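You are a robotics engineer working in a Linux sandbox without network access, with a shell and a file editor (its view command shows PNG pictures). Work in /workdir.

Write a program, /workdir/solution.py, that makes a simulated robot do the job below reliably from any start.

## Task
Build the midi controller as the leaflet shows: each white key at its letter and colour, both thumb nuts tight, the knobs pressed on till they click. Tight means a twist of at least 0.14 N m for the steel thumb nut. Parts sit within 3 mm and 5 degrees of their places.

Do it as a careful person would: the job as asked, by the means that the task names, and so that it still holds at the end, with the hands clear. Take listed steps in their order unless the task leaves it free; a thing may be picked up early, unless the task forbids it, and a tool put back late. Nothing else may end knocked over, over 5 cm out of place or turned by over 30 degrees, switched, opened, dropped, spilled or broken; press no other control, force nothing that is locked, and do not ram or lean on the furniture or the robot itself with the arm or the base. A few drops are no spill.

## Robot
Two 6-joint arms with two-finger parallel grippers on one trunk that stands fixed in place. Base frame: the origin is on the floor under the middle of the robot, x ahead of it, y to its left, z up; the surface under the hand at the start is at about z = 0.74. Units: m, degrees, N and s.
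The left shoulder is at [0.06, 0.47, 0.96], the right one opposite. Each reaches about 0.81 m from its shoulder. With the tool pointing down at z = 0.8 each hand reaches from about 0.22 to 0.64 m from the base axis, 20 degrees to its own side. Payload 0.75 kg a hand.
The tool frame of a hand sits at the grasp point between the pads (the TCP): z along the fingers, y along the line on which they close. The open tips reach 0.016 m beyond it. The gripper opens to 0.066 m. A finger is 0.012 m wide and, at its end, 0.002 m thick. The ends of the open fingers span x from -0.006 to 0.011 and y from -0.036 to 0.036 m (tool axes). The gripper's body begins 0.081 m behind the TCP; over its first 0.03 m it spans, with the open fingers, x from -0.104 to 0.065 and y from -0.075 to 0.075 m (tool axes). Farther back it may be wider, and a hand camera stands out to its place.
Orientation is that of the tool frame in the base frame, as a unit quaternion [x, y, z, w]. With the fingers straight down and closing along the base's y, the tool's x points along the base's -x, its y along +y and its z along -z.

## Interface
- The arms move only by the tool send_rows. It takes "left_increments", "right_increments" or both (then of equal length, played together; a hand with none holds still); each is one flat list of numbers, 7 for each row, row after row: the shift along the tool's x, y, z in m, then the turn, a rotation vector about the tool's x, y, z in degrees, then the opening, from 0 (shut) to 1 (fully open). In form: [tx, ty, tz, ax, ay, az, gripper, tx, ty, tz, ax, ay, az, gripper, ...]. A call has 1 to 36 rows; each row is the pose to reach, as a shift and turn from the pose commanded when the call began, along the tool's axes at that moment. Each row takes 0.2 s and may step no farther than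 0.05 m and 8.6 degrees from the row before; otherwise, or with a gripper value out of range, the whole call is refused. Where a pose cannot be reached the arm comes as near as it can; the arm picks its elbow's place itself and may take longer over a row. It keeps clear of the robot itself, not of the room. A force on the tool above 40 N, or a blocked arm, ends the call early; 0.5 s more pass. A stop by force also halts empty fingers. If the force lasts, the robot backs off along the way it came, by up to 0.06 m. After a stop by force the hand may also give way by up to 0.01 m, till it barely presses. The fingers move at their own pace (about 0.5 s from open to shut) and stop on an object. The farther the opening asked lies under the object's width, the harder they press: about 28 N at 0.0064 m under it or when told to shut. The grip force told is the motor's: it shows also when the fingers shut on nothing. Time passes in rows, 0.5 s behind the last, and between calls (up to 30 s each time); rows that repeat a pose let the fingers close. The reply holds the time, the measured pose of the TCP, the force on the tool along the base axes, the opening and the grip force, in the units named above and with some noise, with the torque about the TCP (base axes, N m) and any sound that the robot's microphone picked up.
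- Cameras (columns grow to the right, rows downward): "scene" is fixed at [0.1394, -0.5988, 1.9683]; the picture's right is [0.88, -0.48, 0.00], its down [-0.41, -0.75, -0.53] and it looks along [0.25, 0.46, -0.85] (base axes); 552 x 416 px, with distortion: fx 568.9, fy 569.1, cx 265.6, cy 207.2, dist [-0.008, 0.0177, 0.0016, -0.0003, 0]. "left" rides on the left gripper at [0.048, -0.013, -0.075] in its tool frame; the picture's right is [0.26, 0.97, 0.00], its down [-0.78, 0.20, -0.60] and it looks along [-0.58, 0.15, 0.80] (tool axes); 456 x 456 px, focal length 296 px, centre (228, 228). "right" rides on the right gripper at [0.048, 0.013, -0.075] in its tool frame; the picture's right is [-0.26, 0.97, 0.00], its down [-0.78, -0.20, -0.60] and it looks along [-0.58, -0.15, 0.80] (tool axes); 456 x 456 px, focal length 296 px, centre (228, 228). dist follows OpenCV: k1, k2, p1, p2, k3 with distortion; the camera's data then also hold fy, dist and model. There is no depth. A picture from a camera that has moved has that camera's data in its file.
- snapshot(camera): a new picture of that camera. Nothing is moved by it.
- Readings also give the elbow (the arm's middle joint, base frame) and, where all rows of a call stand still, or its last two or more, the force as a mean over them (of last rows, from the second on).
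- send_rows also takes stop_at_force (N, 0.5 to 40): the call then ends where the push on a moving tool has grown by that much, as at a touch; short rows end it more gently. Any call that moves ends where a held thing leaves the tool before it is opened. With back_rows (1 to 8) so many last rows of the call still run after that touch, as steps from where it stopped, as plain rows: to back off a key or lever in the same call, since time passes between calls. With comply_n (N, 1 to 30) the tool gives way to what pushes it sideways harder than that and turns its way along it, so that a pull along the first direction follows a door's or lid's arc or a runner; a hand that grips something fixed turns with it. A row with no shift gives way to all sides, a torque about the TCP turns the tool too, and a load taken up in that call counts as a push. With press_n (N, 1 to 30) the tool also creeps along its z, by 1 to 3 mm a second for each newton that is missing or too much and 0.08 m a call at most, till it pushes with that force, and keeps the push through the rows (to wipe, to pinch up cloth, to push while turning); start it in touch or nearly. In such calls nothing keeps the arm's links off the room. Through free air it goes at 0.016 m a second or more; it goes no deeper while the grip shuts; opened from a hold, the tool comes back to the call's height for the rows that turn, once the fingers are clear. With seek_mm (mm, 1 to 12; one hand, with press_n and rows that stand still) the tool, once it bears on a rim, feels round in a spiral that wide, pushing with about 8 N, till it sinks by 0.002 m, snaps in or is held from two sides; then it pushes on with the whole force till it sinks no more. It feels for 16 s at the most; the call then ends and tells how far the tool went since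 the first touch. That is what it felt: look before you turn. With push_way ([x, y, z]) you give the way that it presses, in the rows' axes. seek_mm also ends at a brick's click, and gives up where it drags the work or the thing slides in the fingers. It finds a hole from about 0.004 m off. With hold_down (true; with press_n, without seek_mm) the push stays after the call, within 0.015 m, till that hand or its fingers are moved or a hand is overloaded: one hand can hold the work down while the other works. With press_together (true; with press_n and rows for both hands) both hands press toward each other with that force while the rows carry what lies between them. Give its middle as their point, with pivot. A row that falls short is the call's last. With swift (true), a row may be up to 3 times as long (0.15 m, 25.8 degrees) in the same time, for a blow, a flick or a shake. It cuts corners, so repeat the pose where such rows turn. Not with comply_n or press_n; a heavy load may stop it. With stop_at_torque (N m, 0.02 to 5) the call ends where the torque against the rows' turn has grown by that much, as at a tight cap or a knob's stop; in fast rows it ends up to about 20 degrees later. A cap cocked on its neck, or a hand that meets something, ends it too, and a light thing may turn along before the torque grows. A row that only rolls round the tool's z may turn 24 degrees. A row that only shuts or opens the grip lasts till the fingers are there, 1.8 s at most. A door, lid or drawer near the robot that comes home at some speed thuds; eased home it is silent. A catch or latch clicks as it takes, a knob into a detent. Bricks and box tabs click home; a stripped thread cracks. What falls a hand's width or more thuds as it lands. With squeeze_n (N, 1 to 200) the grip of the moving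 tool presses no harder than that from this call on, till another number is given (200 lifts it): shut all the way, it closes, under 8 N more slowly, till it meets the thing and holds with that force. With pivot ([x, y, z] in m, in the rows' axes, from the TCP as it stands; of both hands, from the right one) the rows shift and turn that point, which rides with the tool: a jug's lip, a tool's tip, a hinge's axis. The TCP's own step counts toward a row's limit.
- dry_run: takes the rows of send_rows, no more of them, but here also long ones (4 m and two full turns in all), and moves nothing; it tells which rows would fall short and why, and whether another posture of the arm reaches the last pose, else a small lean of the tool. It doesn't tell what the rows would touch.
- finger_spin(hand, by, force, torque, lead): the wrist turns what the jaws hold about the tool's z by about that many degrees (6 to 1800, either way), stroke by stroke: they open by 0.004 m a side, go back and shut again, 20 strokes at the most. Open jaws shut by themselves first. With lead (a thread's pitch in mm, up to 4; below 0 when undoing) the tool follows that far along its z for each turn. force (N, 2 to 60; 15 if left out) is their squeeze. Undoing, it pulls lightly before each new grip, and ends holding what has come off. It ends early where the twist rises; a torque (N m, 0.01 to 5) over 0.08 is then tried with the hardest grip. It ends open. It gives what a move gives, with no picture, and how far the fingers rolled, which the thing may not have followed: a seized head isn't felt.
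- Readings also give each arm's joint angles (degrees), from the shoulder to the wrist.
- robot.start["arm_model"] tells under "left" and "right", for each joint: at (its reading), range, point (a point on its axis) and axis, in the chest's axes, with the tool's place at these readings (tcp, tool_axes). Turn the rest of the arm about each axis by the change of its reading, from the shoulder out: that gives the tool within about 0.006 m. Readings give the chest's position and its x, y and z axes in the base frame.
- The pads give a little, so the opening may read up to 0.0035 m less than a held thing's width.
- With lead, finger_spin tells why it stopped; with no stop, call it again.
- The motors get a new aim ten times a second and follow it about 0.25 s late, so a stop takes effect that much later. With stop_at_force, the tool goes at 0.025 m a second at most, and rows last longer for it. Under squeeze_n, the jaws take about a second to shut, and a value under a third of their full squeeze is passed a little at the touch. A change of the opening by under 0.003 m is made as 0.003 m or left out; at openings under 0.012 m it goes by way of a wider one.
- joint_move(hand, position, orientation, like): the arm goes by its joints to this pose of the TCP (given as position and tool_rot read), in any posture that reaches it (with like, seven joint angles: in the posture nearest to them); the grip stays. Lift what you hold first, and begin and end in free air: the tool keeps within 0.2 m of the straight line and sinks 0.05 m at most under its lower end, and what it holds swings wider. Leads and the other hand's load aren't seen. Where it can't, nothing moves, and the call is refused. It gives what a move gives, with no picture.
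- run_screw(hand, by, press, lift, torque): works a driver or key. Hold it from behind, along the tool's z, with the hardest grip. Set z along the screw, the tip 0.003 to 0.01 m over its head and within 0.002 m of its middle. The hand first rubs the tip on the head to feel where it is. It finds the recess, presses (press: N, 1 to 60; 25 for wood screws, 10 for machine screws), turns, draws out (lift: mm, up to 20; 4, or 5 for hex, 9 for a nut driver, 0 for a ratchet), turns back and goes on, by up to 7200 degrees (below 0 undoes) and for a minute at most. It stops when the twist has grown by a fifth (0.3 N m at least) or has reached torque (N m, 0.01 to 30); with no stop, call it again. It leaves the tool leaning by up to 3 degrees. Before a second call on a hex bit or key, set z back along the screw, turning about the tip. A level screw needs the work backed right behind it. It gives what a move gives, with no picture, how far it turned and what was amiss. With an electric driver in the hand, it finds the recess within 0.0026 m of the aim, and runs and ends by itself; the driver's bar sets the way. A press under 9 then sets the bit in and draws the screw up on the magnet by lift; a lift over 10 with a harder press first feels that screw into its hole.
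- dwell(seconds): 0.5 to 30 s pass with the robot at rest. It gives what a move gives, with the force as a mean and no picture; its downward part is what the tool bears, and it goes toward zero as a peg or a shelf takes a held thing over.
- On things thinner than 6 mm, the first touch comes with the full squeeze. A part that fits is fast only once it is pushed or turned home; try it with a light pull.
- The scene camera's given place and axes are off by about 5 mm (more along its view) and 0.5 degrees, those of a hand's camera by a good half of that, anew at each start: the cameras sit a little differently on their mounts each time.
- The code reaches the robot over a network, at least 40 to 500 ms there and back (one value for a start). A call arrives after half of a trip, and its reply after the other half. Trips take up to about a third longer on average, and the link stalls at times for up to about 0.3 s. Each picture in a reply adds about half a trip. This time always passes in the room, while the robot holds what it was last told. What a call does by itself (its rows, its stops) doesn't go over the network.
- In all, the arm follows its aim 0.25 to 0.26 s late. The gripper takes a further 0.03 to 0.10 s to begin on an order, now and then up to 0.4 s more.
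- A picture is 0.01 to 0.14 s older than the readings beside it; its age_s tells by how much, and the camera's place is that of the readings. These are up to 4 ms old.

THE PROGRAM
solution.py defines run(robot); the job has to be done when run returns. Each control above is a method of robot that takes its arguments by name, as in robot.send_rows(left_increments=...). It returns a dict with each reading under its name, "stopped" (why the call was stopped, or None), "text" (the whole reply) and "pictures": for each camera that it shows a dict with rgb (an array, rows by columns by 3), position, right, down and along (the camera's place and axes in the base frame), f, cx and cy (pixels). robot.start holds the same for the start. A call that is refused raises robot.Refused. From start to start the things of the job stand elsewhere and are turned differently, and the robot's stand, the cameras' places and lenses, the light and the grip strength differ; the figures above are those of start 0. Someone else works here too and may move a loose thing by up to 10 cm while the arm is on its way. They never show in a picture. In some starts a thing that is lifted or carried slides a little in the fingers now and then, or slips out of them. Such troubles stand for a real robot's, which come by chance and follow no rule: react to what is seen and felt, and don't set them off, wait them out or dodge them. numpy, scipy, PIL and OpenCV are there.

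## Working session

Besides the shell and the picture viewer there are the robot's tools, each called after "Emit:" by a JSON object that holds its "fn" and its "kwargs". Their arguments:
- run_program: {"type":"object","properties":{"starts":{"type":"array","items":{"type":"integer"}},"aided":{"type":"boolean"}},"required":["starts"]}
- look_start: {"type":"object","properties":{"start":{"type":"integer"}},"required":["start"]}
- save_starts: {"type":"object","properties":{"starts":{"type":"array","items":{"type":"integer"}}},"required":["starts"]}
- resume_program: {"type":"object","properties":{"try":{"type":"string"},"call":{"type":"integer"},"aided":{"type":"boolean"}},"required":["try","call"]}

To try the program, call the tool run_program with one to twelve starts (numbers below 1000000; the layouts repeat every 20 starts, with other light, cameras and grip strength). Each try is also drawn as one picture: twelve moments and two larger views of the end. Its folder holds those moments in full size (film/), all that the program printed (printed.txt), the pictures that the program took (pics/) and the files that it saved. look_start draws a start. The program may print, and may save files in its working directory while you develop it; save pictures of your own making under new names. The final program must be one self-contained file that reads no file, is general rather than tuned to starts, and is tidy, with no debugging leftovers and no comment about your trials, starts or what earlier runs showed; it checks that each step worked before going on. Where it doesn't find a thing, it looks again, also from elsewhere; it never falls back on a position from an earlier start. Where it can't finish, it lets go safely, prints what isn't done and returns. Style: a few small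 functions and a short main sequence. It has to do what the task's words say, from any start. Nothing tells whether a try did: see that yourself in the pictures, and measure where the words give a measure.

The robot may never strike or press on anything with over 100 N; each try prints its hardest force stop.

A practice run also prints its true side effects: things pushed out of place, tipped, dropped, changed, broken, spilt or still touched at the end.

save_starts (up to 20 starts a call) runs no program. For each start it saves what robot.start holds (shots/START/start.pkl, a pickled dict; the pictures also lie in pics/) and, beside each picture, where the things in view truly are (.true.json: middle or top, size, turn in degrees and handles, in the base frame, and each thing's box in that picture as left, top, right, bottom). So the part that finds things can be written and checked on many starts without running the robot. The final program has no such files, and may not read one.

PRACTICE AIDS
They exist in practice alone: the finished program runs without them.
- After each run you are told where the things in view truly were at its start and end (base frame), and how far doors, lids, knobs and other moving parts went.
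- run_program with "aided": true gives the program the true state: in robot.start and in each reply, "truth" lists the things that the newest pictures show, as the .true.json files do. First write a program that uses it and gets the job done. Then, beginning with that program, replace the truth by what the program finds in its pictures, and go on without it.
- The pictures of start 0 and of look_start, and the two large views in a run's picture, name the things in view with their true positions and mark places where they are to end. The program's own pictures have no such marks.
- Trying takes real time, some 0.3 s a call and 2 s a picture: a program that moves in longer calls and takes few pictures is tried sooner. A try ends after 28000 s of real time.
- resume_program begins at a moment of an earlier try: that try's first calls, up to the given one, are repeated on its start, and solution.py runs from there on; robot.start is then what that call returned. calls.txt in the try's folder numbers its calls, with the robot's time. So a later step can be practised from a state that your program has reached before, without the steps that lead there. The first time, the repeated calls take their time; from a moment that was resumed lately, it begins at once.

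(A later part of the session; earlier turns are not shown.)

View /workdir/v/scene0.png

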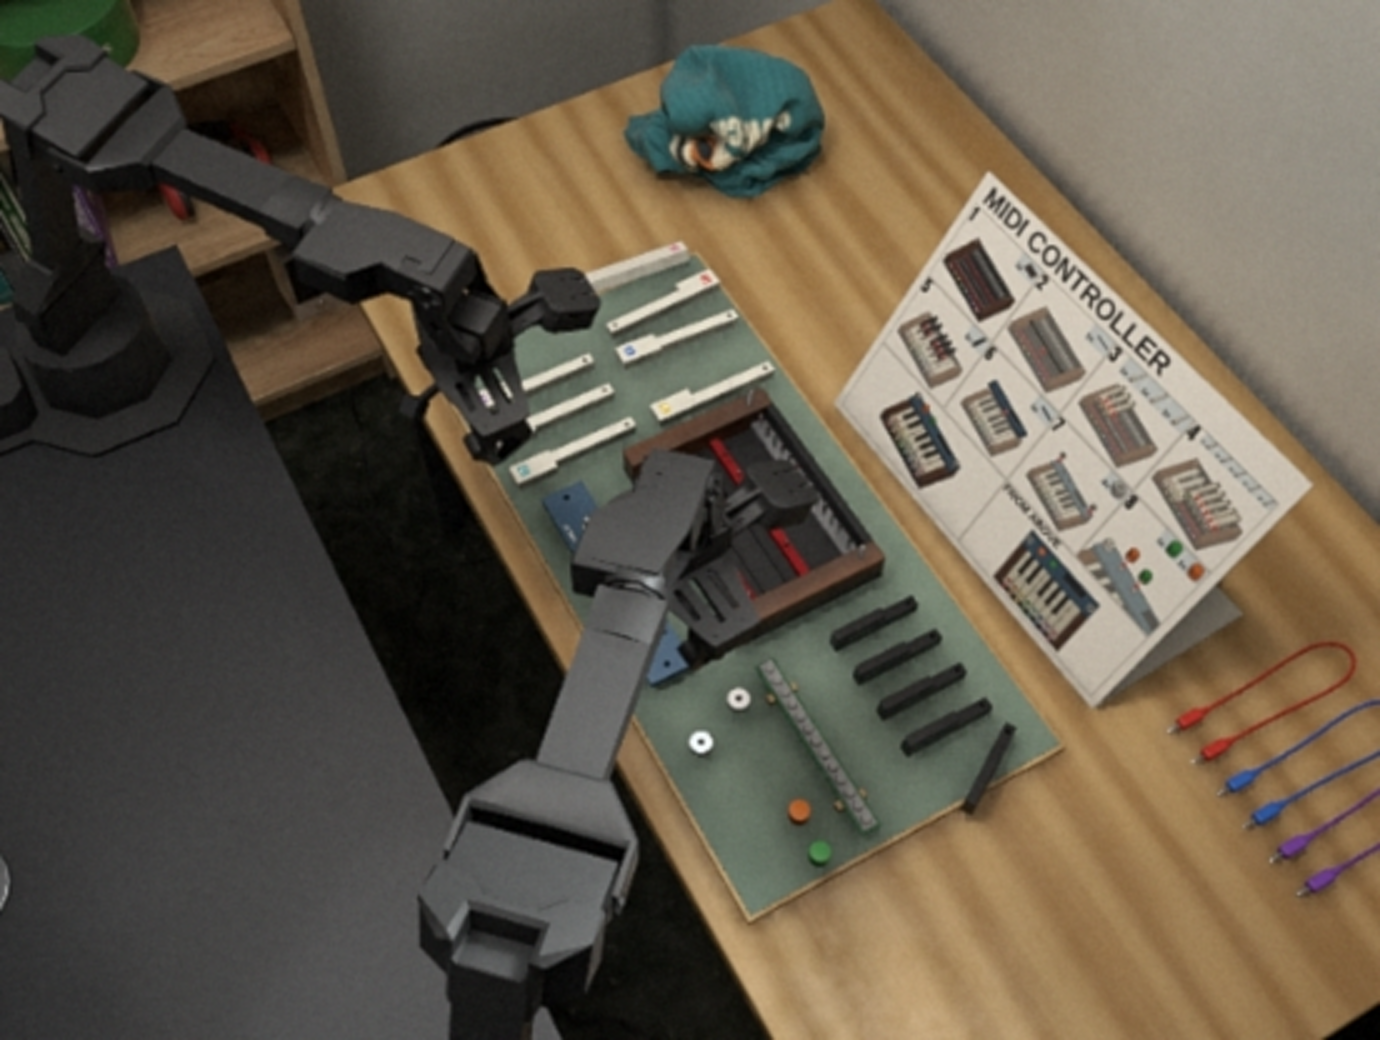

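View /workdir/v/sc0.png

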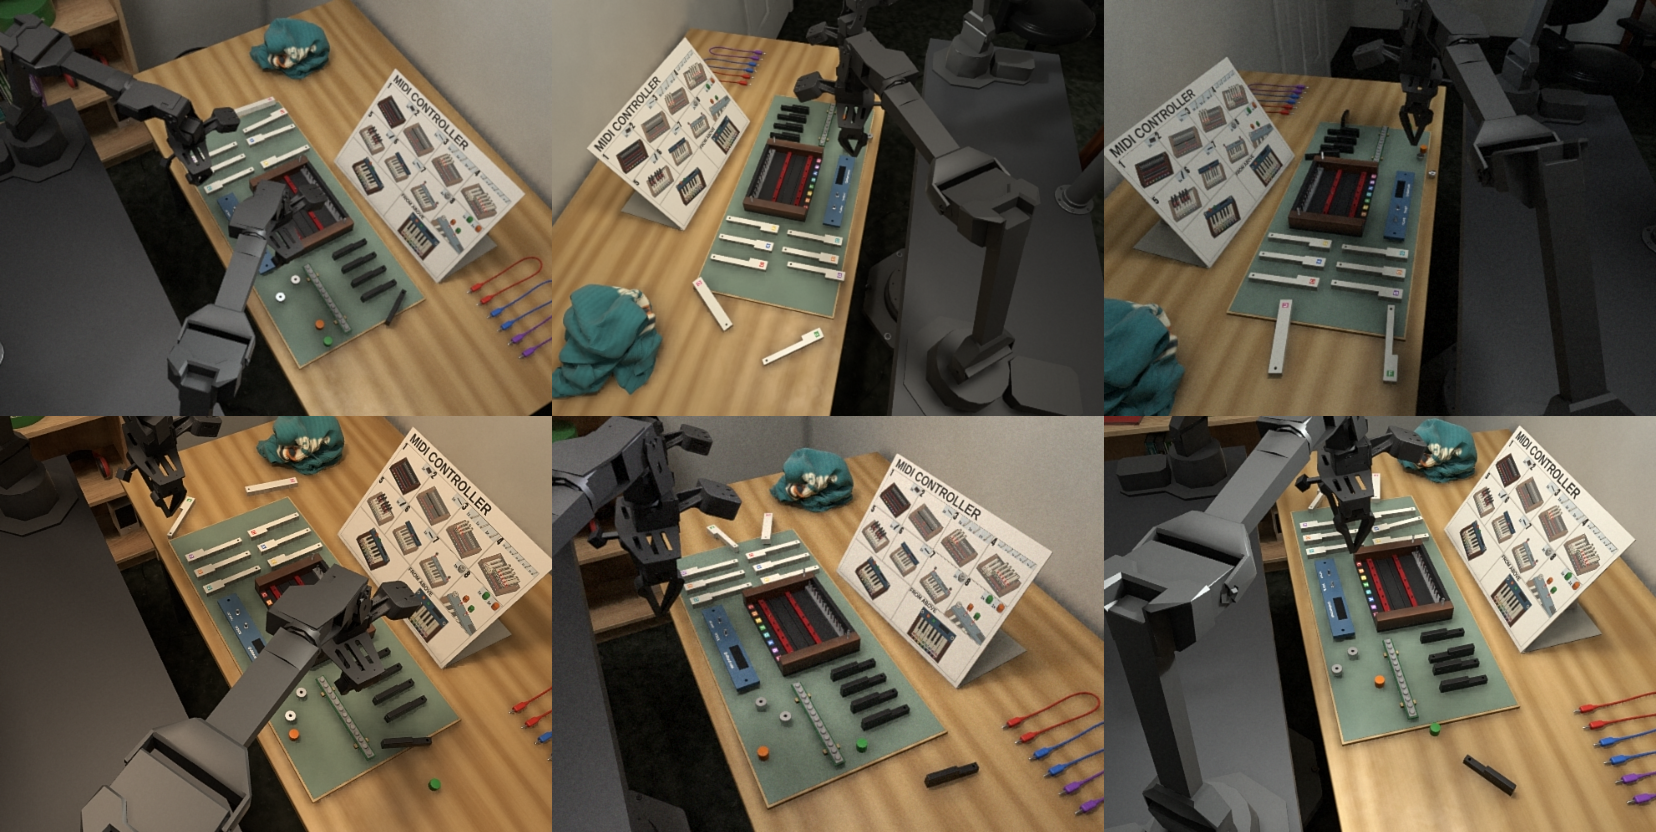

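```bash
cd /workdir; python3 -c "
import json,pickle,numpy as np
T={}
for i in range(20):
    t=json.load(open(f'shots/{i}/pics/000_scene.true.json'))['things']
    k=0
    for x in t:
        n=x['name']
        if n=='black key': n+=str(k);k+=1
        T.setdefault(n,[]).append((i,x))
for n,l in T.items():
    print(n,l[0][1]['size'],set(k for i,x in l for k in x))
    print('   '+' | '.join(f\"{i}: {x['centre'][0]:.3f},{x['centre'][1]:.3f},{x['centre'][2]:.3f} {x['yaw']:.0f}\"+(f\" t{x['tilt']}\" if x['tilt'] else '') for i,x in l))
for i in range(20):
    d=pickle.load(open(f'shots/{i}/start.pkl','rb'))
    print(i,d['left_position'],d['right_position'],d['chest position'],np.round(d['pictures']['scene']['position'],2),d['pictures']['scene']['f'],d['pictures']['left']['f'],d['pictures']['left']['rgb'].shape,d['pictures']['right']['f'],list(d['pictures']['left'].keys())[4:], d['arm_model']['left']['point'][1])
"
```

```text
contact strip [0.188, 0.02, 0.009] {'name', 'yaw', 'box', 'centre', 'tilt', 'size', 'foot_top_z'}
   0: 0.500,-0.200,0.762 -90 | 1: 0.450,-0.200,0.762 -90 | 2: 0.400,-0.350,0.762 -90 | 3: 0.450,-0.300,0.762 -90 | 4: 0.500,-0.250,0.762 -90 | 5: 0.400,-0.200,0.762 -90 | 6: 0.500,-0.250,0.762 -90 | 7: 0.450,-0.300,0.762 -90 | 8: 0.450,-0.300,0.762 -90 | 9: 0.400,-0.250,0.762 -90 | 10: 0.500,-0.200,0.762 -90 | 11: 0.450,-0.200,0.762 -90 | 12: 0.500,-0.200,0.762 -90 | 13: 0.450,-0.300,0.762 -90 | 14: 0.450,-0.200,0.762 -90 | 15: 0.400,-0.300,0.762 -90 | 16: 0.400,-0.250,0.762 -90 | 17: 0.400,-0.300,0.762 -90 | 18: 0.450,-0.300,0.762 -90 | 19: 0.400,-0.300,0.762 -90
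low c key [0.022, 0.14, 0.015] {'name', 'yaw', 'box', 'centre', 'tilt', 'size', 'foot_top_z'}
   0: 0.627,0.333,0.756 92 | 1: 0.567,0.303,0.756 -90 | 2: 0.517,0.153,0.756 -90 | 3: 0.567,0.203,0.756 -90 | 4: 0.617,0.253,0.756 -90 | 5: 0.517,0.303,0.756 -90 | 6: 0.617,0.253,0.756 -90 | 7: 0.567,0.203,0.756 -90 | 8: 0.567,0.203,0.756 -90 | 9: 0.517,0.253,0.756 -90 | 10: 0.617,0.303,0.756 -90 | 11: 0.567,0.303,0.756 -90 | 12: 0.617,0.303,0.756 -90 | 13: 0.567,0.203,0.756 -90 | 14: 0.567,0.303,0.756 -90 | 15: 0.517,0.203,0.756 -90 | 16: 0.516,0.244,0.756 89 | 17: 0.517,0.203,0.756 -90 | 18: 0.615,0.204,0.756 -99 | 19: 0.517,0.203,0.756 -90
black key0 [0.012, 0.094, 0.025] {'name', 'yaw', 'box', 'centre', 'tilt', 'size', 'foot_top_z'}
   0: 0.615,-0.120,0.761 -90 | 1: 0.565,-0.120,0.761 -90 | 2: 0.546,-0.271,0.761 -75 | 3: 0.565,-0.220,0.761 -90 | 4: 0.615,-0.170,0.761 -90 | 5: 0.515,-0.120,0.761 -90 | 6: 0.615,-0.170,0.761 -90 | 7: 0.611,-0.225,0.761 -82 | 8: 0.565,-0.220,0.761 -90 | 9: 0.508,-0.157,0.761 96 | 10: 0.644,-0.123,0.761 -100 | 11: 0.609,-0.111,0.761 100 | 12: 0.615,-0.120,0.761 -90 | 13: 0.565,-0.220,0.761 -90 | 14: 0.565,-0.120,0.761 -90 | 15: 0.515,-0.220,0.761 -90 | 16: 0.515,-0.170,0.761 -90 | 17: 0.493,-0.234,0.761 77 | 18: 0.538,-0.210,0.761 -79 | 19: 0.545,-0.222,0.761 -90
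d key [0.022, 0.14, 0.015] {'name', 'yaw', 'box', 'centre', 'tilt', 'size', 'foot_top_z'}
   0: 0.452,0.251,0.756 -90 | 1: 0.402,0.251,0.756 -90 | 2: 0.352,0.101,0.756 -90 | 3: 0.402,0.151,0.756 -90 | 4: 0.452,0.201,0.756 -90 | 5: 0.352,0.251,0.756 -90 | 6: 0.452,0.201,0.756 -90 | 7: 0.402,0.151,0.756 -90 | 8: 0.402,0.151,0.756 -90 | 9: 0.352,0.201,0.756 -90 | 10: 0.452,0.251,0.756 -90 | 11: 0.402,0.251,0.756 -90 | 12: 0.452,0.251,0.756 -90 | 13: 0.402,0.151,0.756 -90 | 14: 0.402,0.251,0.756 -90 | 15: 0.352,0.151,0.756 -90 | 16: 0.352,0.201,0.756 -90 | 17: 0.352,0.151,0.756 -90 | 18: 0.402,0.151,0.756 -90 | 19: 0.352,0.151,0.756 -90
black key1 [0.012, 0.094, 0.025] {'name', 'yaw', 'box', 'centre', 'tilt', 'size', 'foot_top_z'}
   0: 0.615,-0.161,0.761 -90 | 1: 0.565,-0.161,0.761 -90 | 2: 0.515,-0.311,0.761 -90 | 3: 0.565,-0.261,0.761 -90 | 4: 0.615,-0.211,0.761 -90 | 5: 0.517,-0.172,0.761 91 | 6: 0.615,-0.211,0.761 -90 | 7: 0.565,-0.261,0.761 -90 | 8: 0.565,-0.261,0.761 -90 | 9: 0.515,-0.211,0.761 -90 | 10: 0.615,-0.161,0.761 -90 | 11: 0.565,-0.161,0.761 -90 | 12: 0.615,-0.161,0.761 -90 | 13: 0.565,-0.261,0.761 -90 | 14: 0.565,-0.161,0.761 -90 | 15: 0.515,-0.261,0.761 -90 | 16: 0.515,-0.211,0.761 -90 | 17: 0.584,-0.280,0.761 -178 | 18: 0.565,-0.261,0.761 -90 | 19: 0.525,-0.255,0.761 92
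e key [0.022, 0.14, 0.015] {'name', 'yaw', 'box', 'centre', 'tilt', 'size', 'foot_top_z'}
   0: 0.617,0.199,0.756 -90 | 1: 0.567,0.199,0.756 -90 | 2: 0.517,0.049,0.756 -90 | 3: 0.567,0.099,0.756 -90 | 4: 0.617,0.149,0.756 -90 | 5: 0.517,0.199,0.756 -90 | 6: 0.617,0.149,0.756 -90 | 7: 0.567,0.099,0.756 -90 | 8: 0.567,0.099,0.756 -90 | 9: 0.517,0.149,0.756 -90 | 10: 0.617,0.199,0.756 -90 | 11: 0.567,0.199,0.756 -90 | 12: 0.617,0.199,0.756 -90 | 13: 0.567,0.099,0.756 -90 | 14: 0.567,0.199,0.756 -90 | 15: 0.517,0.099,0.756 -90 | 16: 0.517,0.149,0.756 -90 | 17: 0.517,0.099,0.756 -90 | 18: 0.567,0.099,0.756 -90 | 19: 0.517,0.099,0.756 -90
f key [0.022, 0.14, 0.015] {'name', 'yaw', 'box', 'centre', 'tilt', 'size', 'foot_top_z'}
   0: 0.404,0.462,0.747 149 | 1: 0.390,0.469,0.747 -53 | 2: 0.288,0.254,0.755 -175 t6 | 3: 0.373,0.348,0.747 132 | 4: 0.519,0.362,0.754 -171 t6 | 5: 0.347,0.429,0.753 151 t5 | 6: 0.398,0.364,0.754 13 t6 | 7: 0.392,0.308,0.753 -118 t5 | 8: 0.421,0.310,0.754 138 t7 | 9: 0.386,0.374,0.754 -165 t5 | 10: 0.450,0.419,0.753 -49 t6 | 11: 0.423,0.396,0.756 -47 t8 | 12: 0.408,0.384,0.756 54 | 13: 0.366,0.359,0.747 112 | 14: 0.494,0.496,0.747 -96 | 15: 0.367,0.276,0.756 -117 | 16: 0.390,0.441,0.747 -88 | 17: 0.381,0.359,0.747 105 | 18: 0.401,0.356,0.747 -110 | 19: 0.382,0.289,0.757 136 t9
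black key2 [0.012, 0.094, 0.025] {'name', 'yaw', 'box', 'centre', 'tilt', 'size', 'foot_top_z'}
   0: 0.615,-0.202,0.761 -90 | 1: 0.565,-0.202,0.761 -90 | 2: 0.515,-0.352,0.761 -90 | 3: 0.565,-0.302,0.761 -90 | 4: 0.615,-0.252,0.761 -90 | 5: 0.515,-0.202,0.761 -90 | 6: 0.615,-0.252,0.761 -90 | 7: 0.565,-0.302,0.761 -90 | 8: 0.565,-0.302,0.761 -90 | 9: 0.515,-0.252,0.761 -90 | 10: 0.615,-0.202,0.761 -90 | 11: 0.565,-0.202,0.761 -90 | 12: 0.624,-0.208,0.761 94 | 13: 0.565,-0.302,0.761 -90 | 14: 0.623,-0.211,0.761 -92 | 15: 0.515,-0.302,0.761 -90 | 16: 0.558,-0.241,0.761 88 | 17: 0.515,-0.302,0.761 -90 | 18: 0.565,-0.302,0.761 -90 | 19: 0.515,-0.302,0.761 -90
g key [0.022, 0.14, 0.015] {'name', 'yaw', 'box', 'centre', 'tilt', 'size', 'foot_top_z'}
   0: 0.452,0.199,0.756 -90 | 1: 0.402,0.199,0.756 -90 | 2: 0.352,0.049,0.756 -90 | 3: 0.402,0.099,0.756 -90 | 4: 0.452,0.149,0.756 -90 | 5: 0.352,0.199,0.756 -90 | 6: 0.452,0.149,0.756 -90 | 7: 0.402,0.099,0.756 -90 | 8: 0.402,0.099,0.756 -90 | 9: 0.352,0.149,0.756 -90 | 10: 0.452,0.199,0.756 -90 | 11: 0.402,0.199,0.756 -90 | 12: 0.452,0.199,0.756 -90 | 13: 0.359,0.111,0.756 85 | 14: 0.402,0.199,0.756 -90 | 15: 0.352,0.099,0.756 -90 | 16: 0.352,0.149,0.756 -90 | 17: 0.352,0.099,0.756 -90 | 18: 0.402,0.099,0.756 -90 | 19: 0.352,0.099,0.756 -90
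black key3 [0.012, 0.094, 0.025] {'name', 'yaw', 'box', 'centre', 'tilt', 'size', 'foot_top_z'}
   0: 0.615,-0.243,0.761 -90 | 1: 0.565,-0.243,0.761 -90 | 2: 0.515,-0.393,0.761 -90 | 3: 0.565,-0.343,0.761 -90 | 4: 0.615,-0.293,0.761 -90 | 5: 0.515,-0.243,0.761 -90 | 6: 0.615,-0.293,0.761 -90 | 7: 0.565,-0.343,0.761 -90 | 8: 0.565,-0.343,0.761 -90 | 9: 0.515,-0.293,0.761 -90 | 10: 0.615,-0.243,0.761 -90 | 11: 0.565,-0.243,0.761 -90 | 12: 0.615,-0.243,0.761 -90 | 13: 0.565,-0.343,0.761 -90 | 14: 0.565,-0.243,0.761 -90 | 15: 0.515,-0.343,0.761 -90 | 16: 0.515,-0.293,0.761 -90 | 17: 0.498,-0.347,0.761 -104 | 18: 0.565,-0.343,0.761 -90 | 19: 0.515,-0.343,0.761 -90
a key [0.022, 0.14, 0.015] {'name', 'yaw', 'box', 'centre', 'tilt', 'size', 'foot_top_z'}
   0: 0.620,0.282,0.756 -93 | 1: 0.567,0.251,0.756 -90 | 2: 0.517,0.101,0.756 -90 | 3: 0.567,0.151,0.756 -90 | 4: 0.617,0.201,0.756 -90 | 5: 0.524,0.257,0.756 -81 | 6: 0.617,0.201,0.756 -90 | 7: 0.567,0.151,0.756 -90 | 8: 0.567,0.151,0.756 -90 | 9: 0.540,0.200,0.756 97 | 10: 0.617,0.251,0.756 -90 | 11: 0.567,0.251,0.756 -90 | 12: 0.617,0.251,0.756 -90 | 13: 0.567,0.151,0.756 -90 | 14: 0.567,0.251,0.756 -90 | 15: 0.517,0.151,0.756 -90 | 16: 0.517,0.201,0.756 -90 | 17: 0.517,0.151,0.756 -90 | 18: 0.567,0.151,0.756 -90 | 19: 0.517,0.151,0.756 -90
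black key4 [0.012, 0.094, 0.025] {'name', 'yaw', 'box', 'centre', 'tilt', 'size', 'foot_top_z'}
   0: 0.626,-0.295,0.761 -60 | 1: 0.433,-0.400,0.752 167 | 2: 0.529,-0.484,0.758 -177 t7 | 3: 0.525,-0.399,0.761 -114 | 4: 0.660,-0.433,0.752 -97 | 5: 0.494,-0.422,0.752 37 | 6: 0.437,-0.432,0.752 -109 | 7: 0.605,-0.478,0.752 71 | 8: 0.636,-0.486,0.752 -73 | 9: 0.399,-0.455,0.752 -8 | 10: 0.637,-0.315,0.761 -180 | 11: 0.642,-0.372,0.752 -56 | 12: 0.614,-0.288,0.761 103 | 13: 0.645,-0.474,0.752 -136 | 14: 0.609,-0.374,0.752 -157 | 15: 0.497,-0.500,0.752 4 | 16: 0.593,-0.444,0.752 167 | 17: 0.641,-0.483,0.752 -142 | 18: 0.563,-0.431,0.746 91 t90 | 19: 0.604,-0.473,0.752 -54
b key [0.022, 0.14, 0.015] {'name', 'yaw', 'box', 'centre', 'tilt', 'size', 'foot_top_z'}
   0: 0.452,0.303,0.756 -90 | 1: 0.379,0.291,0.756 -89 | 2: 0.352,0.153,0.756 -90 | 3: 0.402,0.203,0.756 -90 | 4: 0.452,0.253,0.756 -90 | 5: 0.352,0.303,0.756 -90 | 6: 0.452,0.253,0.756 -90 | 7: 0.402,0.203,0.756 -90 | 8: 0.402,0.203,0.756 -90 | 9: 0.352,0.253,0.756 -90 | 10: 0.452,0.303,0.756 -90 | 11: 0.402,0.303,0.756 -90 | 12: 0.452,0.303,0.756 -90 | 13: 0.402,0.203,0.756 -90 | 14: 0.402,0.303,0.756 -90 | 15: 0.352,0.203,0.756 -90 | 16: 0.352,0.253,0.756 -90 | 17: 0.352,0.203,0.756 -90 | 18: 0.402,0.203,0.756 -90 | 19: 0.352,0.203,0.756 -90
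high c key [0.022, 0.14, 0.015] {'name', 'yaw', 'box', 'centre', 'tilt', 'size', 'foot_top_z'}
   0: 0.619,0.397,0.754 82 t21 | 1: 0.593,0.417,0.753 50 t7 | 2: 0.484,0.274,0.754 9 t5 | 3: 0.632,0.341,0.747 78 | 4: 0.640,0.360,0.754 156 t6 | 5: 0.514,0.441,0.753 165 t4 | 6: 0.665,0.299,0.756 -92 | 7: 0.603,0.307,0.755 35 t6 | 8: 0.567,0.255,0.756 -90 | 9: 0.561,0.372,0.753 145 t5 | 10: 0.607,0.387,0.756 -99 | 11: 0.563,0.427,0.753 -136 t5 | 12: 0.603,0.429,0.753 -24 t5 | 13: 0.559,0.364,0.747 -127 | 14: 0.594,0.381,0.756 122 | 15: 0.517,0.255,0.756 -90 | 16: 0.498,0.347,0.756 -30 t7 | 17: 0.560,0.352,0.747 -139 | 18: 0.563,0.332,0.753 163 t5 | 19: 0.533,0.303,0.754 -61 t9
control rail [0.236, 0.046, 0.023] {'name', 'yaw', 'box', 'centre', 'tilt', 'size', 'foot_top_z'}
   0: 0.417,0.040,0.768 -90 | 1: 0.367,0.040,0.768 -90 | 2: 0.317,-0.110,0.768 -90 | 3: 0.367,-0.060,0.768 -90 | 4: 0.417,-0.010,0.768 -90 | 5: 0.317,0.040,0.768 -90 | 6: 0.443,-0.042,0.767 88 t15 | 7: 0.319,-0.059,0.760 -91 | 8: 0.310,-0.044,0.759 89 t20 | 9: 0.317,-0.010,0.768 -90 | 10: 0.417,0.040,0.768 -90 | 11: 0.367,0.040,0.768 -90 | 12: 0.417,0.040,0.768 -90 | 13: 0.367,-0.060,0.768 -90 | 14: 0.367,0.040,0.768 -90 | 15: 0.317,-0.060,0.768 -90 | 16: 0.317,-0.010,0.768 -90 | 17: 0.317,-0.060,0.768 -90 | 18: 0.367,-0.060,0.768 -90 | 19: 0.317,-0.060,0.768 -90
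steel thumb nut [0.021, 0.021, 0.016] {'name', 'yaw', 'box', 'centre', 'tilt', 'size', 'foot_top_z'}
   0: 0.459,-0.129,0.757 -44 | 1: 0.377,-0.112,0.757 138 | 2: 0.250,-0.251,0.750 -94 t90 | 3: 0.399,-0.220,0.757 28 | 4: 0.425,-0.173,0.757 -90 | 5: 0.325,-0.123,0.757 -90 | 6: 0.406,-0.208,0.757 68 | 7: 0.375,-0.223,0.757 -90 | 8: 0.294,-0.243,0.750 94 t90 | 9: 0.305,-0.177,0.757 169 | 10: 0.425,-0.123,0.757 -90 | 11: 0.400,-0.134,0.757 -172 | 12: 0.371,-0.137,0.757 -173 | 13: 0.394,-0.233,0.757 -78 | 14: 0.348,-0.119,0.757 92 | 15: 0.359,-0.223,0.757 41 | 16: 0.283,-0.175,0.757 75 | 17: 0.311,-0.278,0.757 176 | 18: 0.375,-0.223,0.757 -90 | 19: 0.277,-0.268,0.757 -3
0 [0.3344, 0.1139, 0.9953] [0.3956, -0.129, 0.967] [-0.0001, 0.0, 0.96] [ 0.14 -0.6   1.97] 568.9 295.9 (456, 456, 3) 295.9 ['f', 'cx', 'cy', 'age_s', 'rgb'] [0.06, 0.47, 0.0]
1 [0.3335, 0.1171, 1.0508] [0.3832, -0.1646, 0.9681] [-0.0, 0.0, 0.9599] [0.29 0.69 1.64] 395.6 295.9 (456, 456, 3) 295.9 ['f', 'cx', 'cy', 'age_s', 'rgb'] [0.06, 0.47, 0.0]
2 [0.2883, 0.015, 1.0469] [0.3288, -0.3283, 1.0576] [0.0, -0.0, 0.9598] [0.26 0.68 1.45] 446.9 295.9 (456, 456, 3) 295.9 ['f', 'cx', 'cy', 'age_s', 'rgb'] [0.06, 0.47, 0.0]
3 [0.2776, 0.0818, 1.0841] [0.3897, -0.3045, 1.0099] [0.0002, -0.0002, 0.96] [ 0.14 -0.56  1.67] 499.0 295.9 (456, 456, 3) 295.9 ['f', 'cx', 'cy', 'age_s', 'rgb'] [0.06, 0.47, 0.0]
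4 [0.342, 0.0878, 1.0338] [0.2999, -0.1877, 1.085] [-0.0001, -0.0001, 0.9599] [ 0.27 -0.75  1.52] 525.3 295.9 (456, 456, 3) 295.9 ['f', 'cx', 'cy', 'age_s', 'rgb'] [0.06, 0.47, 0.0]
5 [0.3756, 0.1818, 1.0033] [0.3156, -0.1585, 1.0895] [0.0001, 0.0001, 0.96] [ 0.21 -0.73  1.54] 497.7 295.9 (456, 456, 3) 295.9 ['f', 'cx', 'cy', 'age_s', 'rgb'] [0.06, 0.47, 0.0]
6 [0.3418, 0.0884, 1.0255] [0.4106, -0.2847, 1.0029] [0.0001, 0.0, 0.9599] [-0.02  0.56  1.97] 568.9 295.9 (456, 456, 3) 295.9 ['f', 'cx', 'cy', 'age_s', 'rgb'] [0.06, 0.47, 0.0]
7 [0.35, 0.0401, 0.9662] [0.4133, -0.2955, 1.0541] [0.0, -0.0001, 0.9597] [ 0.16 -0.58  1.72] 544.4 295.9 (456, 456, 3) 295.9 ['f', 'cx', 'cy', 'age_s', 'rgb'] [0.06, 0.47, 0.0]
8 [0.3459, 0.0703, 1.0095] [0.3217, -0.2677, 1.0867] [-0.0, 0.0, 0.96] [ 0.27 -0.82  1.54] 531.3 295.9 (456, 456, 3) 295.9 ['f', 'cx', 'cy', 'age_s', 'rgb'] [0.06, 0.47, 0.0]
9 [0.3408, 0.0925, 1.0078] [0.3053, -0.1794, 1.0655] [-0.0001, -0.0001, 0.96] [ 0.06 -0.75  1.99] 568.9 295.9 (456, 456, 3) 295.9 ['f', 'cx', 'cy', 'age_s', 'rgb'] [0.06, 0.47, 0.0]
10 [0.3715, 0.1916, 1.0103] [0.3284, -0.7152, 1.0651] [0.0, -0.0001, 0.96] [ 0.11 -0.63  1.81] 558.9 295.9 (456, 456, 3) 295.9 ['f', 'cx', 'cy', 'age_s', 'rgb'] [0.06, 0.47, 0.0]
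11 [0.3274, 0.1335, 1.0185] [0.3232, -0.1429, 1.0521] [0.0001, -0.0, 0.96] [ 0.08 -0.44  1.71] 504.3 295.9 (456, 456, 3) 295.9 ['f', 'cx', 'cy', 'age_s', 'rgb'] [0.06, 0.47, 0.0]
12 [0.3791, 0.1758, 0.9992] [0.3245, -0.7194, 1.0584] [-0.0001, 0.0001, 0.96] [ 0.04 -0.69  1.74] 409.1 295.9 (456, 456, 3) 295.9 ['f', 'cx', 'cy', 'age_s', 'rgb'] [0.06, 0.47, 0.0]
13 [0.2857, 0.042, 1.0352] [0.4478, -0.2952, 0.996] [-0.0, -0.0001, 0.9599] [-0.03 -0.78  1.98] 568.9 295.9 (456, 456, 3) 295.9 ['f', 'cx', 'cy', 'age_s', 'rgb'] [0.06, 0.47, 0.0]
14 [0.3362, 0.1101, 1.0368] [0.3661, -0.1999, 1.0085] [-0.0001, 0.0002, 0.96] [ 0.23 -0.58  1.67] 538.8 295.9 (456, 456, 3) 295.9 ['f', 'cx', 'cy', 'age_s', 'rgb'] [0.06, 0.47, 0.0]
15 [0.3455, 0.0722, 1.023] [0.3578, -0.2727, 1.0136] [0.0, -0.0001, 0.96] [-0.43  0.82  2.06] 568.9 295.9 (456, 456, 3) 295.9 ['f', 'cx', 'cy', 'age_s', 'rgb'] [0.06, 0.47, 0.0]
16 [0.28, 0.0715, 1.0535] [0.2589, -0.1292, 1.0867] [-0.0001, 0.0001, 0.96] [0.29 1.1  1.67] 568.9 295.9 (456, 456, 3) 295.9 ['f', 'cx', 'cy', 'age_s', 'rgb'] [0.06, 0.47, 0.0]
17 [0.3472, 0.0633, 0.9918] [0.3959, -0.2967, 1.0327] [-0.0, 0.0, 0.9599] [-0.19 -1.02  2.31] 568.9 295.9 (456, 456, 3) 295.9 ['f', 'cx', 'cy', 'age_s', 'rgb'] [0.06, 0.47, 0.0]
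18 [0.3449, 0.0767, 1.0289] [0.3808, -0.3192, 1.0736] [0.0001, -0.0, 0.9601] [ 0.26 -0.61  1.65] 509.1 295.9 (456, 456, 3) 295.9 ['f', 'cx', 'cy', 'age_s', 'rgb'] [0.06, 0.47, 0.0]
19 [0.3511, 0.0257, 0.9658] [0.4157, -0.3002, 1.0357] [0.0002, 0.0, 0.9599] [-0.5   0.91  2.06] 568.9 295.9 (456, 456, 3) 295.9 ['f', 'cx', 'cy', 'age_s', 'rgb'] [0.06, 0.47, 0.0]
```

View /workdir/v/sc6.png

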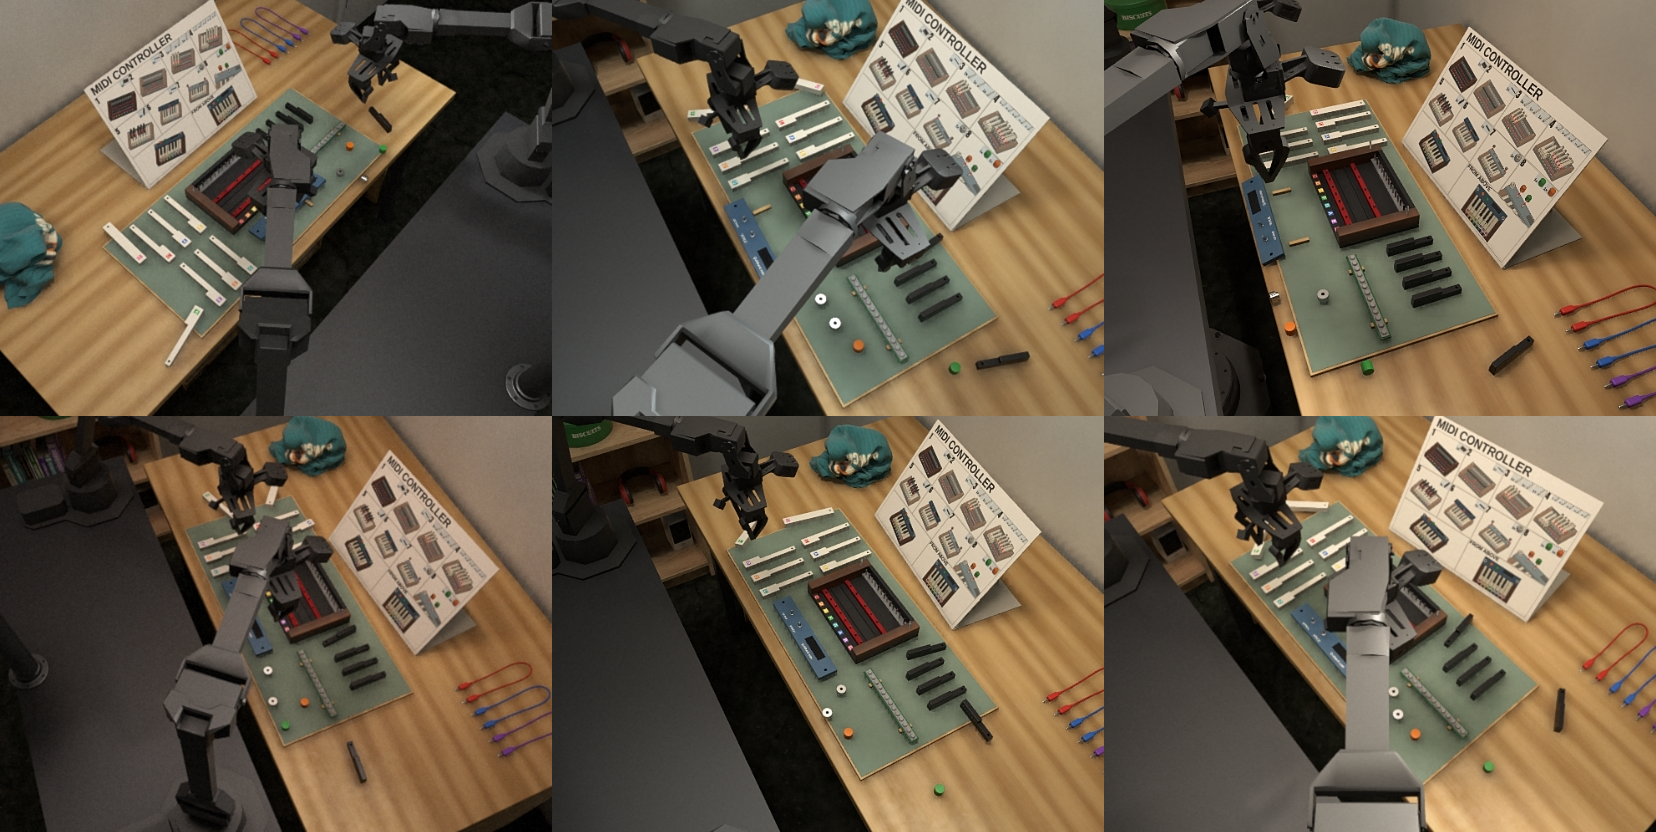

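View /workdir/v/sc12.png

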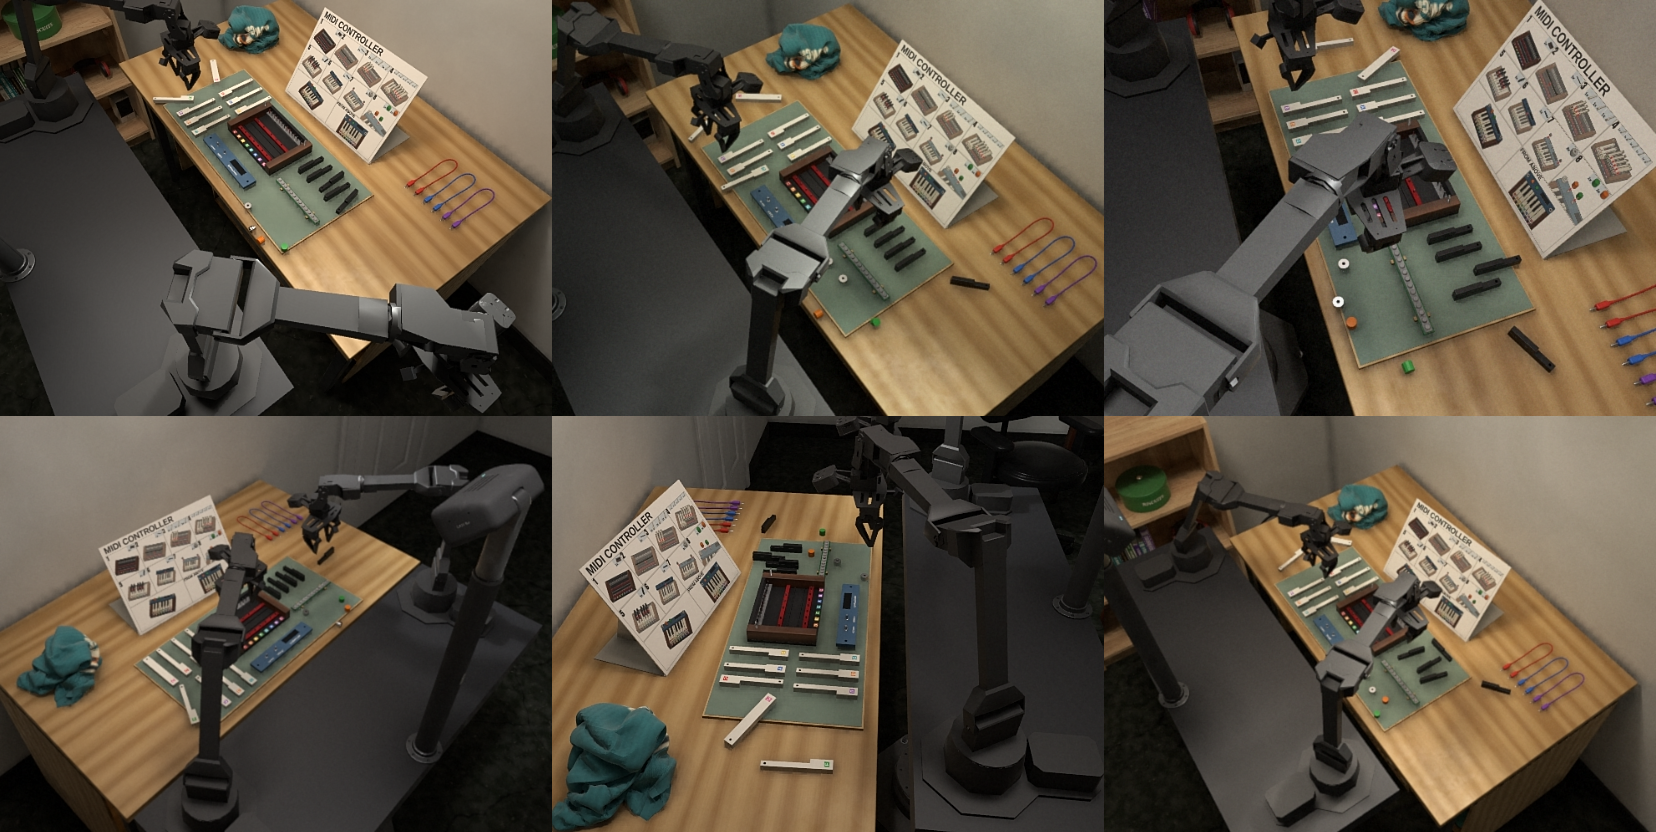

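```bash
mkdir -p /workdir/dev; cd /workdir; cat > dev/base.py <<'EOF'
import numpy as np, cv2, time, pickle
from scipy.spatial.transform import Rotation as Rot

DOWN = np.array([[-1., 0, 0], [0, 1, 0], [0, 0, -1]])
def Rz(d): return Rot.from_euler('z', d, degrees=True).as_matrix()
def Ry(d): return Rot.from_euler('y', d, degrees=True).as_matrix()
def Rx(d): return Rot.from_euler('x', d, degrees=True).as_matrix()
class Arm:
    def __init__(s, robot, side):
        s.r, s.side = robot, side
        s.last = robot.start
        s.p = np.array(robot.start[side + '_position'], float)
        s.R = Rot.from_quat(robot.start[side + '_tool_rot']).as_matrix()
        s.g = 1.0
    def pose(s):
        return np.array(s.last[s.side + '_position']), Rot.from_quat(s.last[s.side + '_tool_rot']).as_matrix()
    def go(s, p, R=None, g=None, step=0.04, turn=8, hold=0, **kw):
        p = np.array(p, float); R = s.R if R is None else R; g = s.g if g is None else g
        rv = Rot.from_matrix(s.R.T @ R).as_rotvec(degrees=True)
        d = s.R.T @ (p - s.p)
        n = int(max(1, np.ceil(np.linalg.norm(d) / step), np.ceil(np.linalg.norm(rv) / turn)))
        rows = []
        for i in list(range(1, n + 1)) + [n] * hold:
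            rows += list(d * i / n) + list(rv * i / n) + [g]
        s.last = getattr(s.r, 'send_rows')(**{s.side + '_increments': [float(x) for x in rows]}, **kw)
        s.p, s.R, s.g = p, R, g
        return s.last
    def snap(s):
        return s.r.snapshot(camera=s.side)
EOF
cat > dev/e1.py <<'EOF'

def run(robot):
    L, R = Arm(robot, 'left'), Arm(robot, 'right')
    print([a for a in dir(robot) if not a.startswith('_')])
    r = L.go([0.35, 0.35, 1.0], DOWN)
    print(r['text'], r.keys(), list(r['pictures']))
    def look(A, p, Rm):
        r = A.go(p, Rm, hold=2)
        print(np.round(p,3), r[A.side+'_position'], r[A.side+'_tool_rot'], r[A.side+'_contact_force'], r['stopped'], r['clock'], list(r['pictures']))
        if not r['pictures']:
            r = A.snap()
            print(r['text'])
    look(R, [0.55, 0.04, 0.92], DOWN)
    look(R, [0.60, 0.04, 0.84], DOWN)
    look(R, [0.53, 0.0, 0.83], DOWN)
    look(R, [0.55, 0.0, 0.90], Ry(25) @ DOWN)
    look(R, [0.62, 0.04, 0.95], Ry(-20) @ DOWN)
    for y in (0.12, 0.04, -0.04):
        for z,x in ((0.96,0.74), (0.88,0.70)):
            look(R, [x, y, z], Ry(-25) @ DOWN)
    look(R, [0.5, -0.2, 0.9], DOWN)
    look(R, [0.5, -0.2, 0.82], DOWN)
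    look(R, [0.62, -0.2, 0.82], DOWN)
    look(R, [0.42, -0.2, 0.82], DOWN)
    look(R, [0.42, 0.0, 0.83], DOWN)
    look(R, [0.42, -0.3, 0.95], DOWN)
    look(L, [0.45, 0.25, 0.83], DOWN)
    look(L, [0.6, 0.25, 0.83], DOWN)
EOF
cat dev/base.py dev/e1.py > solution.py
```

```text
(no output)
```

Emit:
{"fn": "run_program", "kwargs": {"starts": [0], "aided": true}}

```text
start 0: the program ran to its end; ended at 50 s after 39 calls; force stops 0; side effects: none; picture: runs/002_start0/film.png
truly, at the start (base frame, m): contact strip middle [0.5, -0.2, 0.762], turned -90.0 degrees; low c key middle [0.627, 0.333, 0.756], turned 92.0 degrees; black key middle [0.615, -0.12, 0.761], turned -90.0 degrees; d key middle [0.452, 0.251, 0.756], turned -90.0 degrees; black key middle [0.615, -0.161, 0.761], turned -90.0 degrees; e key middle [0.617, 0.199, 0.756], turned -90.0 degrees; f key middle [0.404, 0.462, 0.747], turned 149.0 degrees; black key middle [0.615, -0.202, 0.761], turned -90.0 degrees; g key middle [0.452, 0.199, 0.756], turned -90.0 degrees; black key middle [0.615, -0.243, 0.761], turned -90.0 degrees; a key middle [0.62, 0.282, 0.756], turned -93.0 degrees; black key middle [0.626, -0.295, 0.761], turned -60.0 degrees; b key middle [0.452, 0.303, 0.756], turned -90.0 degrees; high c key middle [0.619, 0.397, 0.754], turned 82.0 degrees; control rail middle [0.417, 0.04, 0.768], turned -90.0 degrees; steel thumb nut middle [0.459, -0.129, 0.757], turned -44.0 degrees
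truly, at the end (base frame, m): contact strip middle [0.5, -0.2, 0.762], turned -90.0 degrees; low c key middle [0.627, 0.333, 0.756], turned 92.0 degrees; black key middle [0.615, -0.12, 0.761], turned -90.0 degrees; d key middle [0.452, 0.251, 0.756], turned -90.0 degrees; black key middle [0.615, -0.161, 0.761], turned -90.0 degrees; e key middle [0.617, 0.199, 0.756], turned -90.0 degrees; f key middle [0.404, 0.462, 0.747], turned 149.0 degrees; black key middle [0.615, -0.202, 0.761], turned -90.0 degrees; g key middle [0.452, 0.199, 0.756], turned -90.0 degrees; black key middle [0.615, -0.243, 0.761], turned -90.0 degrees; a key middle [0.62, 0.282, 0.756], turned -93.0 degrees; black key middle [0.626, -0.295, 0.761], turned -60.0 degrees; high c key middle [0.619, 0.397, 0.754], turned 82.0 degrees; control rail middle [0.417, 0.04, 0.768], turned -90.0 degrees; steel thumb nut middle [0.459, -0.129, 0.757], turned -44.0 degrees; steel thumb nut middle [0.407, -0.15, 0.757], turned -146.0 degrees
hest axes', 'truth', 'pictures']) []
[0.55 0.04 0.92] [0.4599, -0.0609, 0.9492] [-0.003, 1.0, -0.005, -0.005] [-3.3, -3.6, 0.4] None 3.5 []
taken
[0.6  0.04 0.84] [0.4718, -0.0605, 0.9197] [-0.002, 1.0, -0.006, -0.006] [-2.2, -2.8, 2.2] None 5.3 []
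taken
[0.53 0.   0.83] [0.4053, -0.1024, 0.9016] [-0.004, 1.0, -0.01, -0.009] [7.2, 8.3, -0.2] None 7.9 []
taken
[0.55 0.   0.9 ] [0.4203, -0.1011, 0.9741] [-0.003, 0.981, -0.003, -0.193] [-4.4, -3.4, -0.4] None 10.2 []
taken
[0.62 0.04 0.95] [0.4901, -0.0595, 1.0186] [0.002, 0.984, -0.018, 0.176] [3.3, 3.2, 1.4] None 13.2 []
taken
[0.74 0.12 0.96] [0.5001, -0.0523, 1.014] [-0.004, 0.981, -0.009, 0.194] [-2.5, -1.4, -5.1] None 14.9 []
taken
[0.7  0.12 0.88] [0.4895, -0.0494, 1.0004] [0.002, 0.983, -0.023, 0.181] [5.9, 6.1, 6.3] None 17.5 []
taken
[0.74 0.04 0.96] [0.4894, -0.0493, 1.0005] [0.002, 0.983, -0.023, 0.181] [5.1, 5.9, 5.3] None 19.9 []
taken
[0.7  0.04 0.88] [0.4897, -0.0487, 0.9939] [-0.001, 0.984, -0.028, 0.177] [-4.9, -5.5, -5.4] stopped in row 5 (right hand): the arm was blocked; the commanded pose is now the measured one 22.8 []
taken
[ 0.74 -0.04  0.96] [0.5141, -0.0893, 1.0309] [0.006, 0.984, -0.023, 0.177] [0.5, -1.5, -4.2] None 24.6 []
taken
[ 0.7  -0.04  0.88] [0.5011, -0.0863, 1.0197] [0.005, 0.987, -0.038, 0.159] [6.5, 5.8, 5.3] None 27.1 []
taken
[ 0.5 -0.2  0.9] [0.4184, -0.0878, 1.0073] [0.004, 0.998, -0.051, -0.048] [-2.5, -2.9, -1.3] stopped in row 9 (right hand): the arm was blocked; the commanded pose is now the measured one 30.8 []
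taken
[ 0.5  -0.2   0.82] [0.4184, -0.0878, 1.0072] [0.004, 0.998, -0.051, -0.048] [-1.3, -2.9, -1.6] None 32.4 []
taken
[ 0.62 -0.2   0.82] [0.4216, -0.0859, 0.9972] [0.004, 0.997, -0.056, -0.053] [-3.2, -2.6, -4.9] None 34.1 []
taken
[ 0.42 -0.2   0.82] [0.2679, 0.0084, 1.0242] [0.001, 0.998, -0.042, -0.042] [1.5, 2.6, 1.9] stopped in row 7 (right hand): the arm was blocked; the commanded pose is now the measured one 37.7 []
taken
[0.42 0.   0.83] [0.2692, 0.0116, 1.0154] [0.002, 0.998, -0.049, -0.045] [-1.2, -3.1, -5.3] None 39.3 []
taken
[ 0.42 -0.3   0.95] [0.2877, -0.0032, 1.0407] [0.004, 0.999, -0.028, -0.037] [-2.7, -4.1, -3.9] stopped in row 11 (right hand): the arm was blocked; the commanded pose is now the measured one 43.6 []
taken
[0.45 0.25 0.83] [0.4463, 0.2533, 0.8314] [0.0, 1.0, -0.002, -0.005] [-5.2, 4.1, 1.4] None 46.6 []
taken
[0.6  0.25 0.83] [0.5971, 0.2501, 0.8274] [-0.004, 1.0, -0.002, -0.007] [-11.9, 4.8, 1.1] None 49.2 []
taken
```

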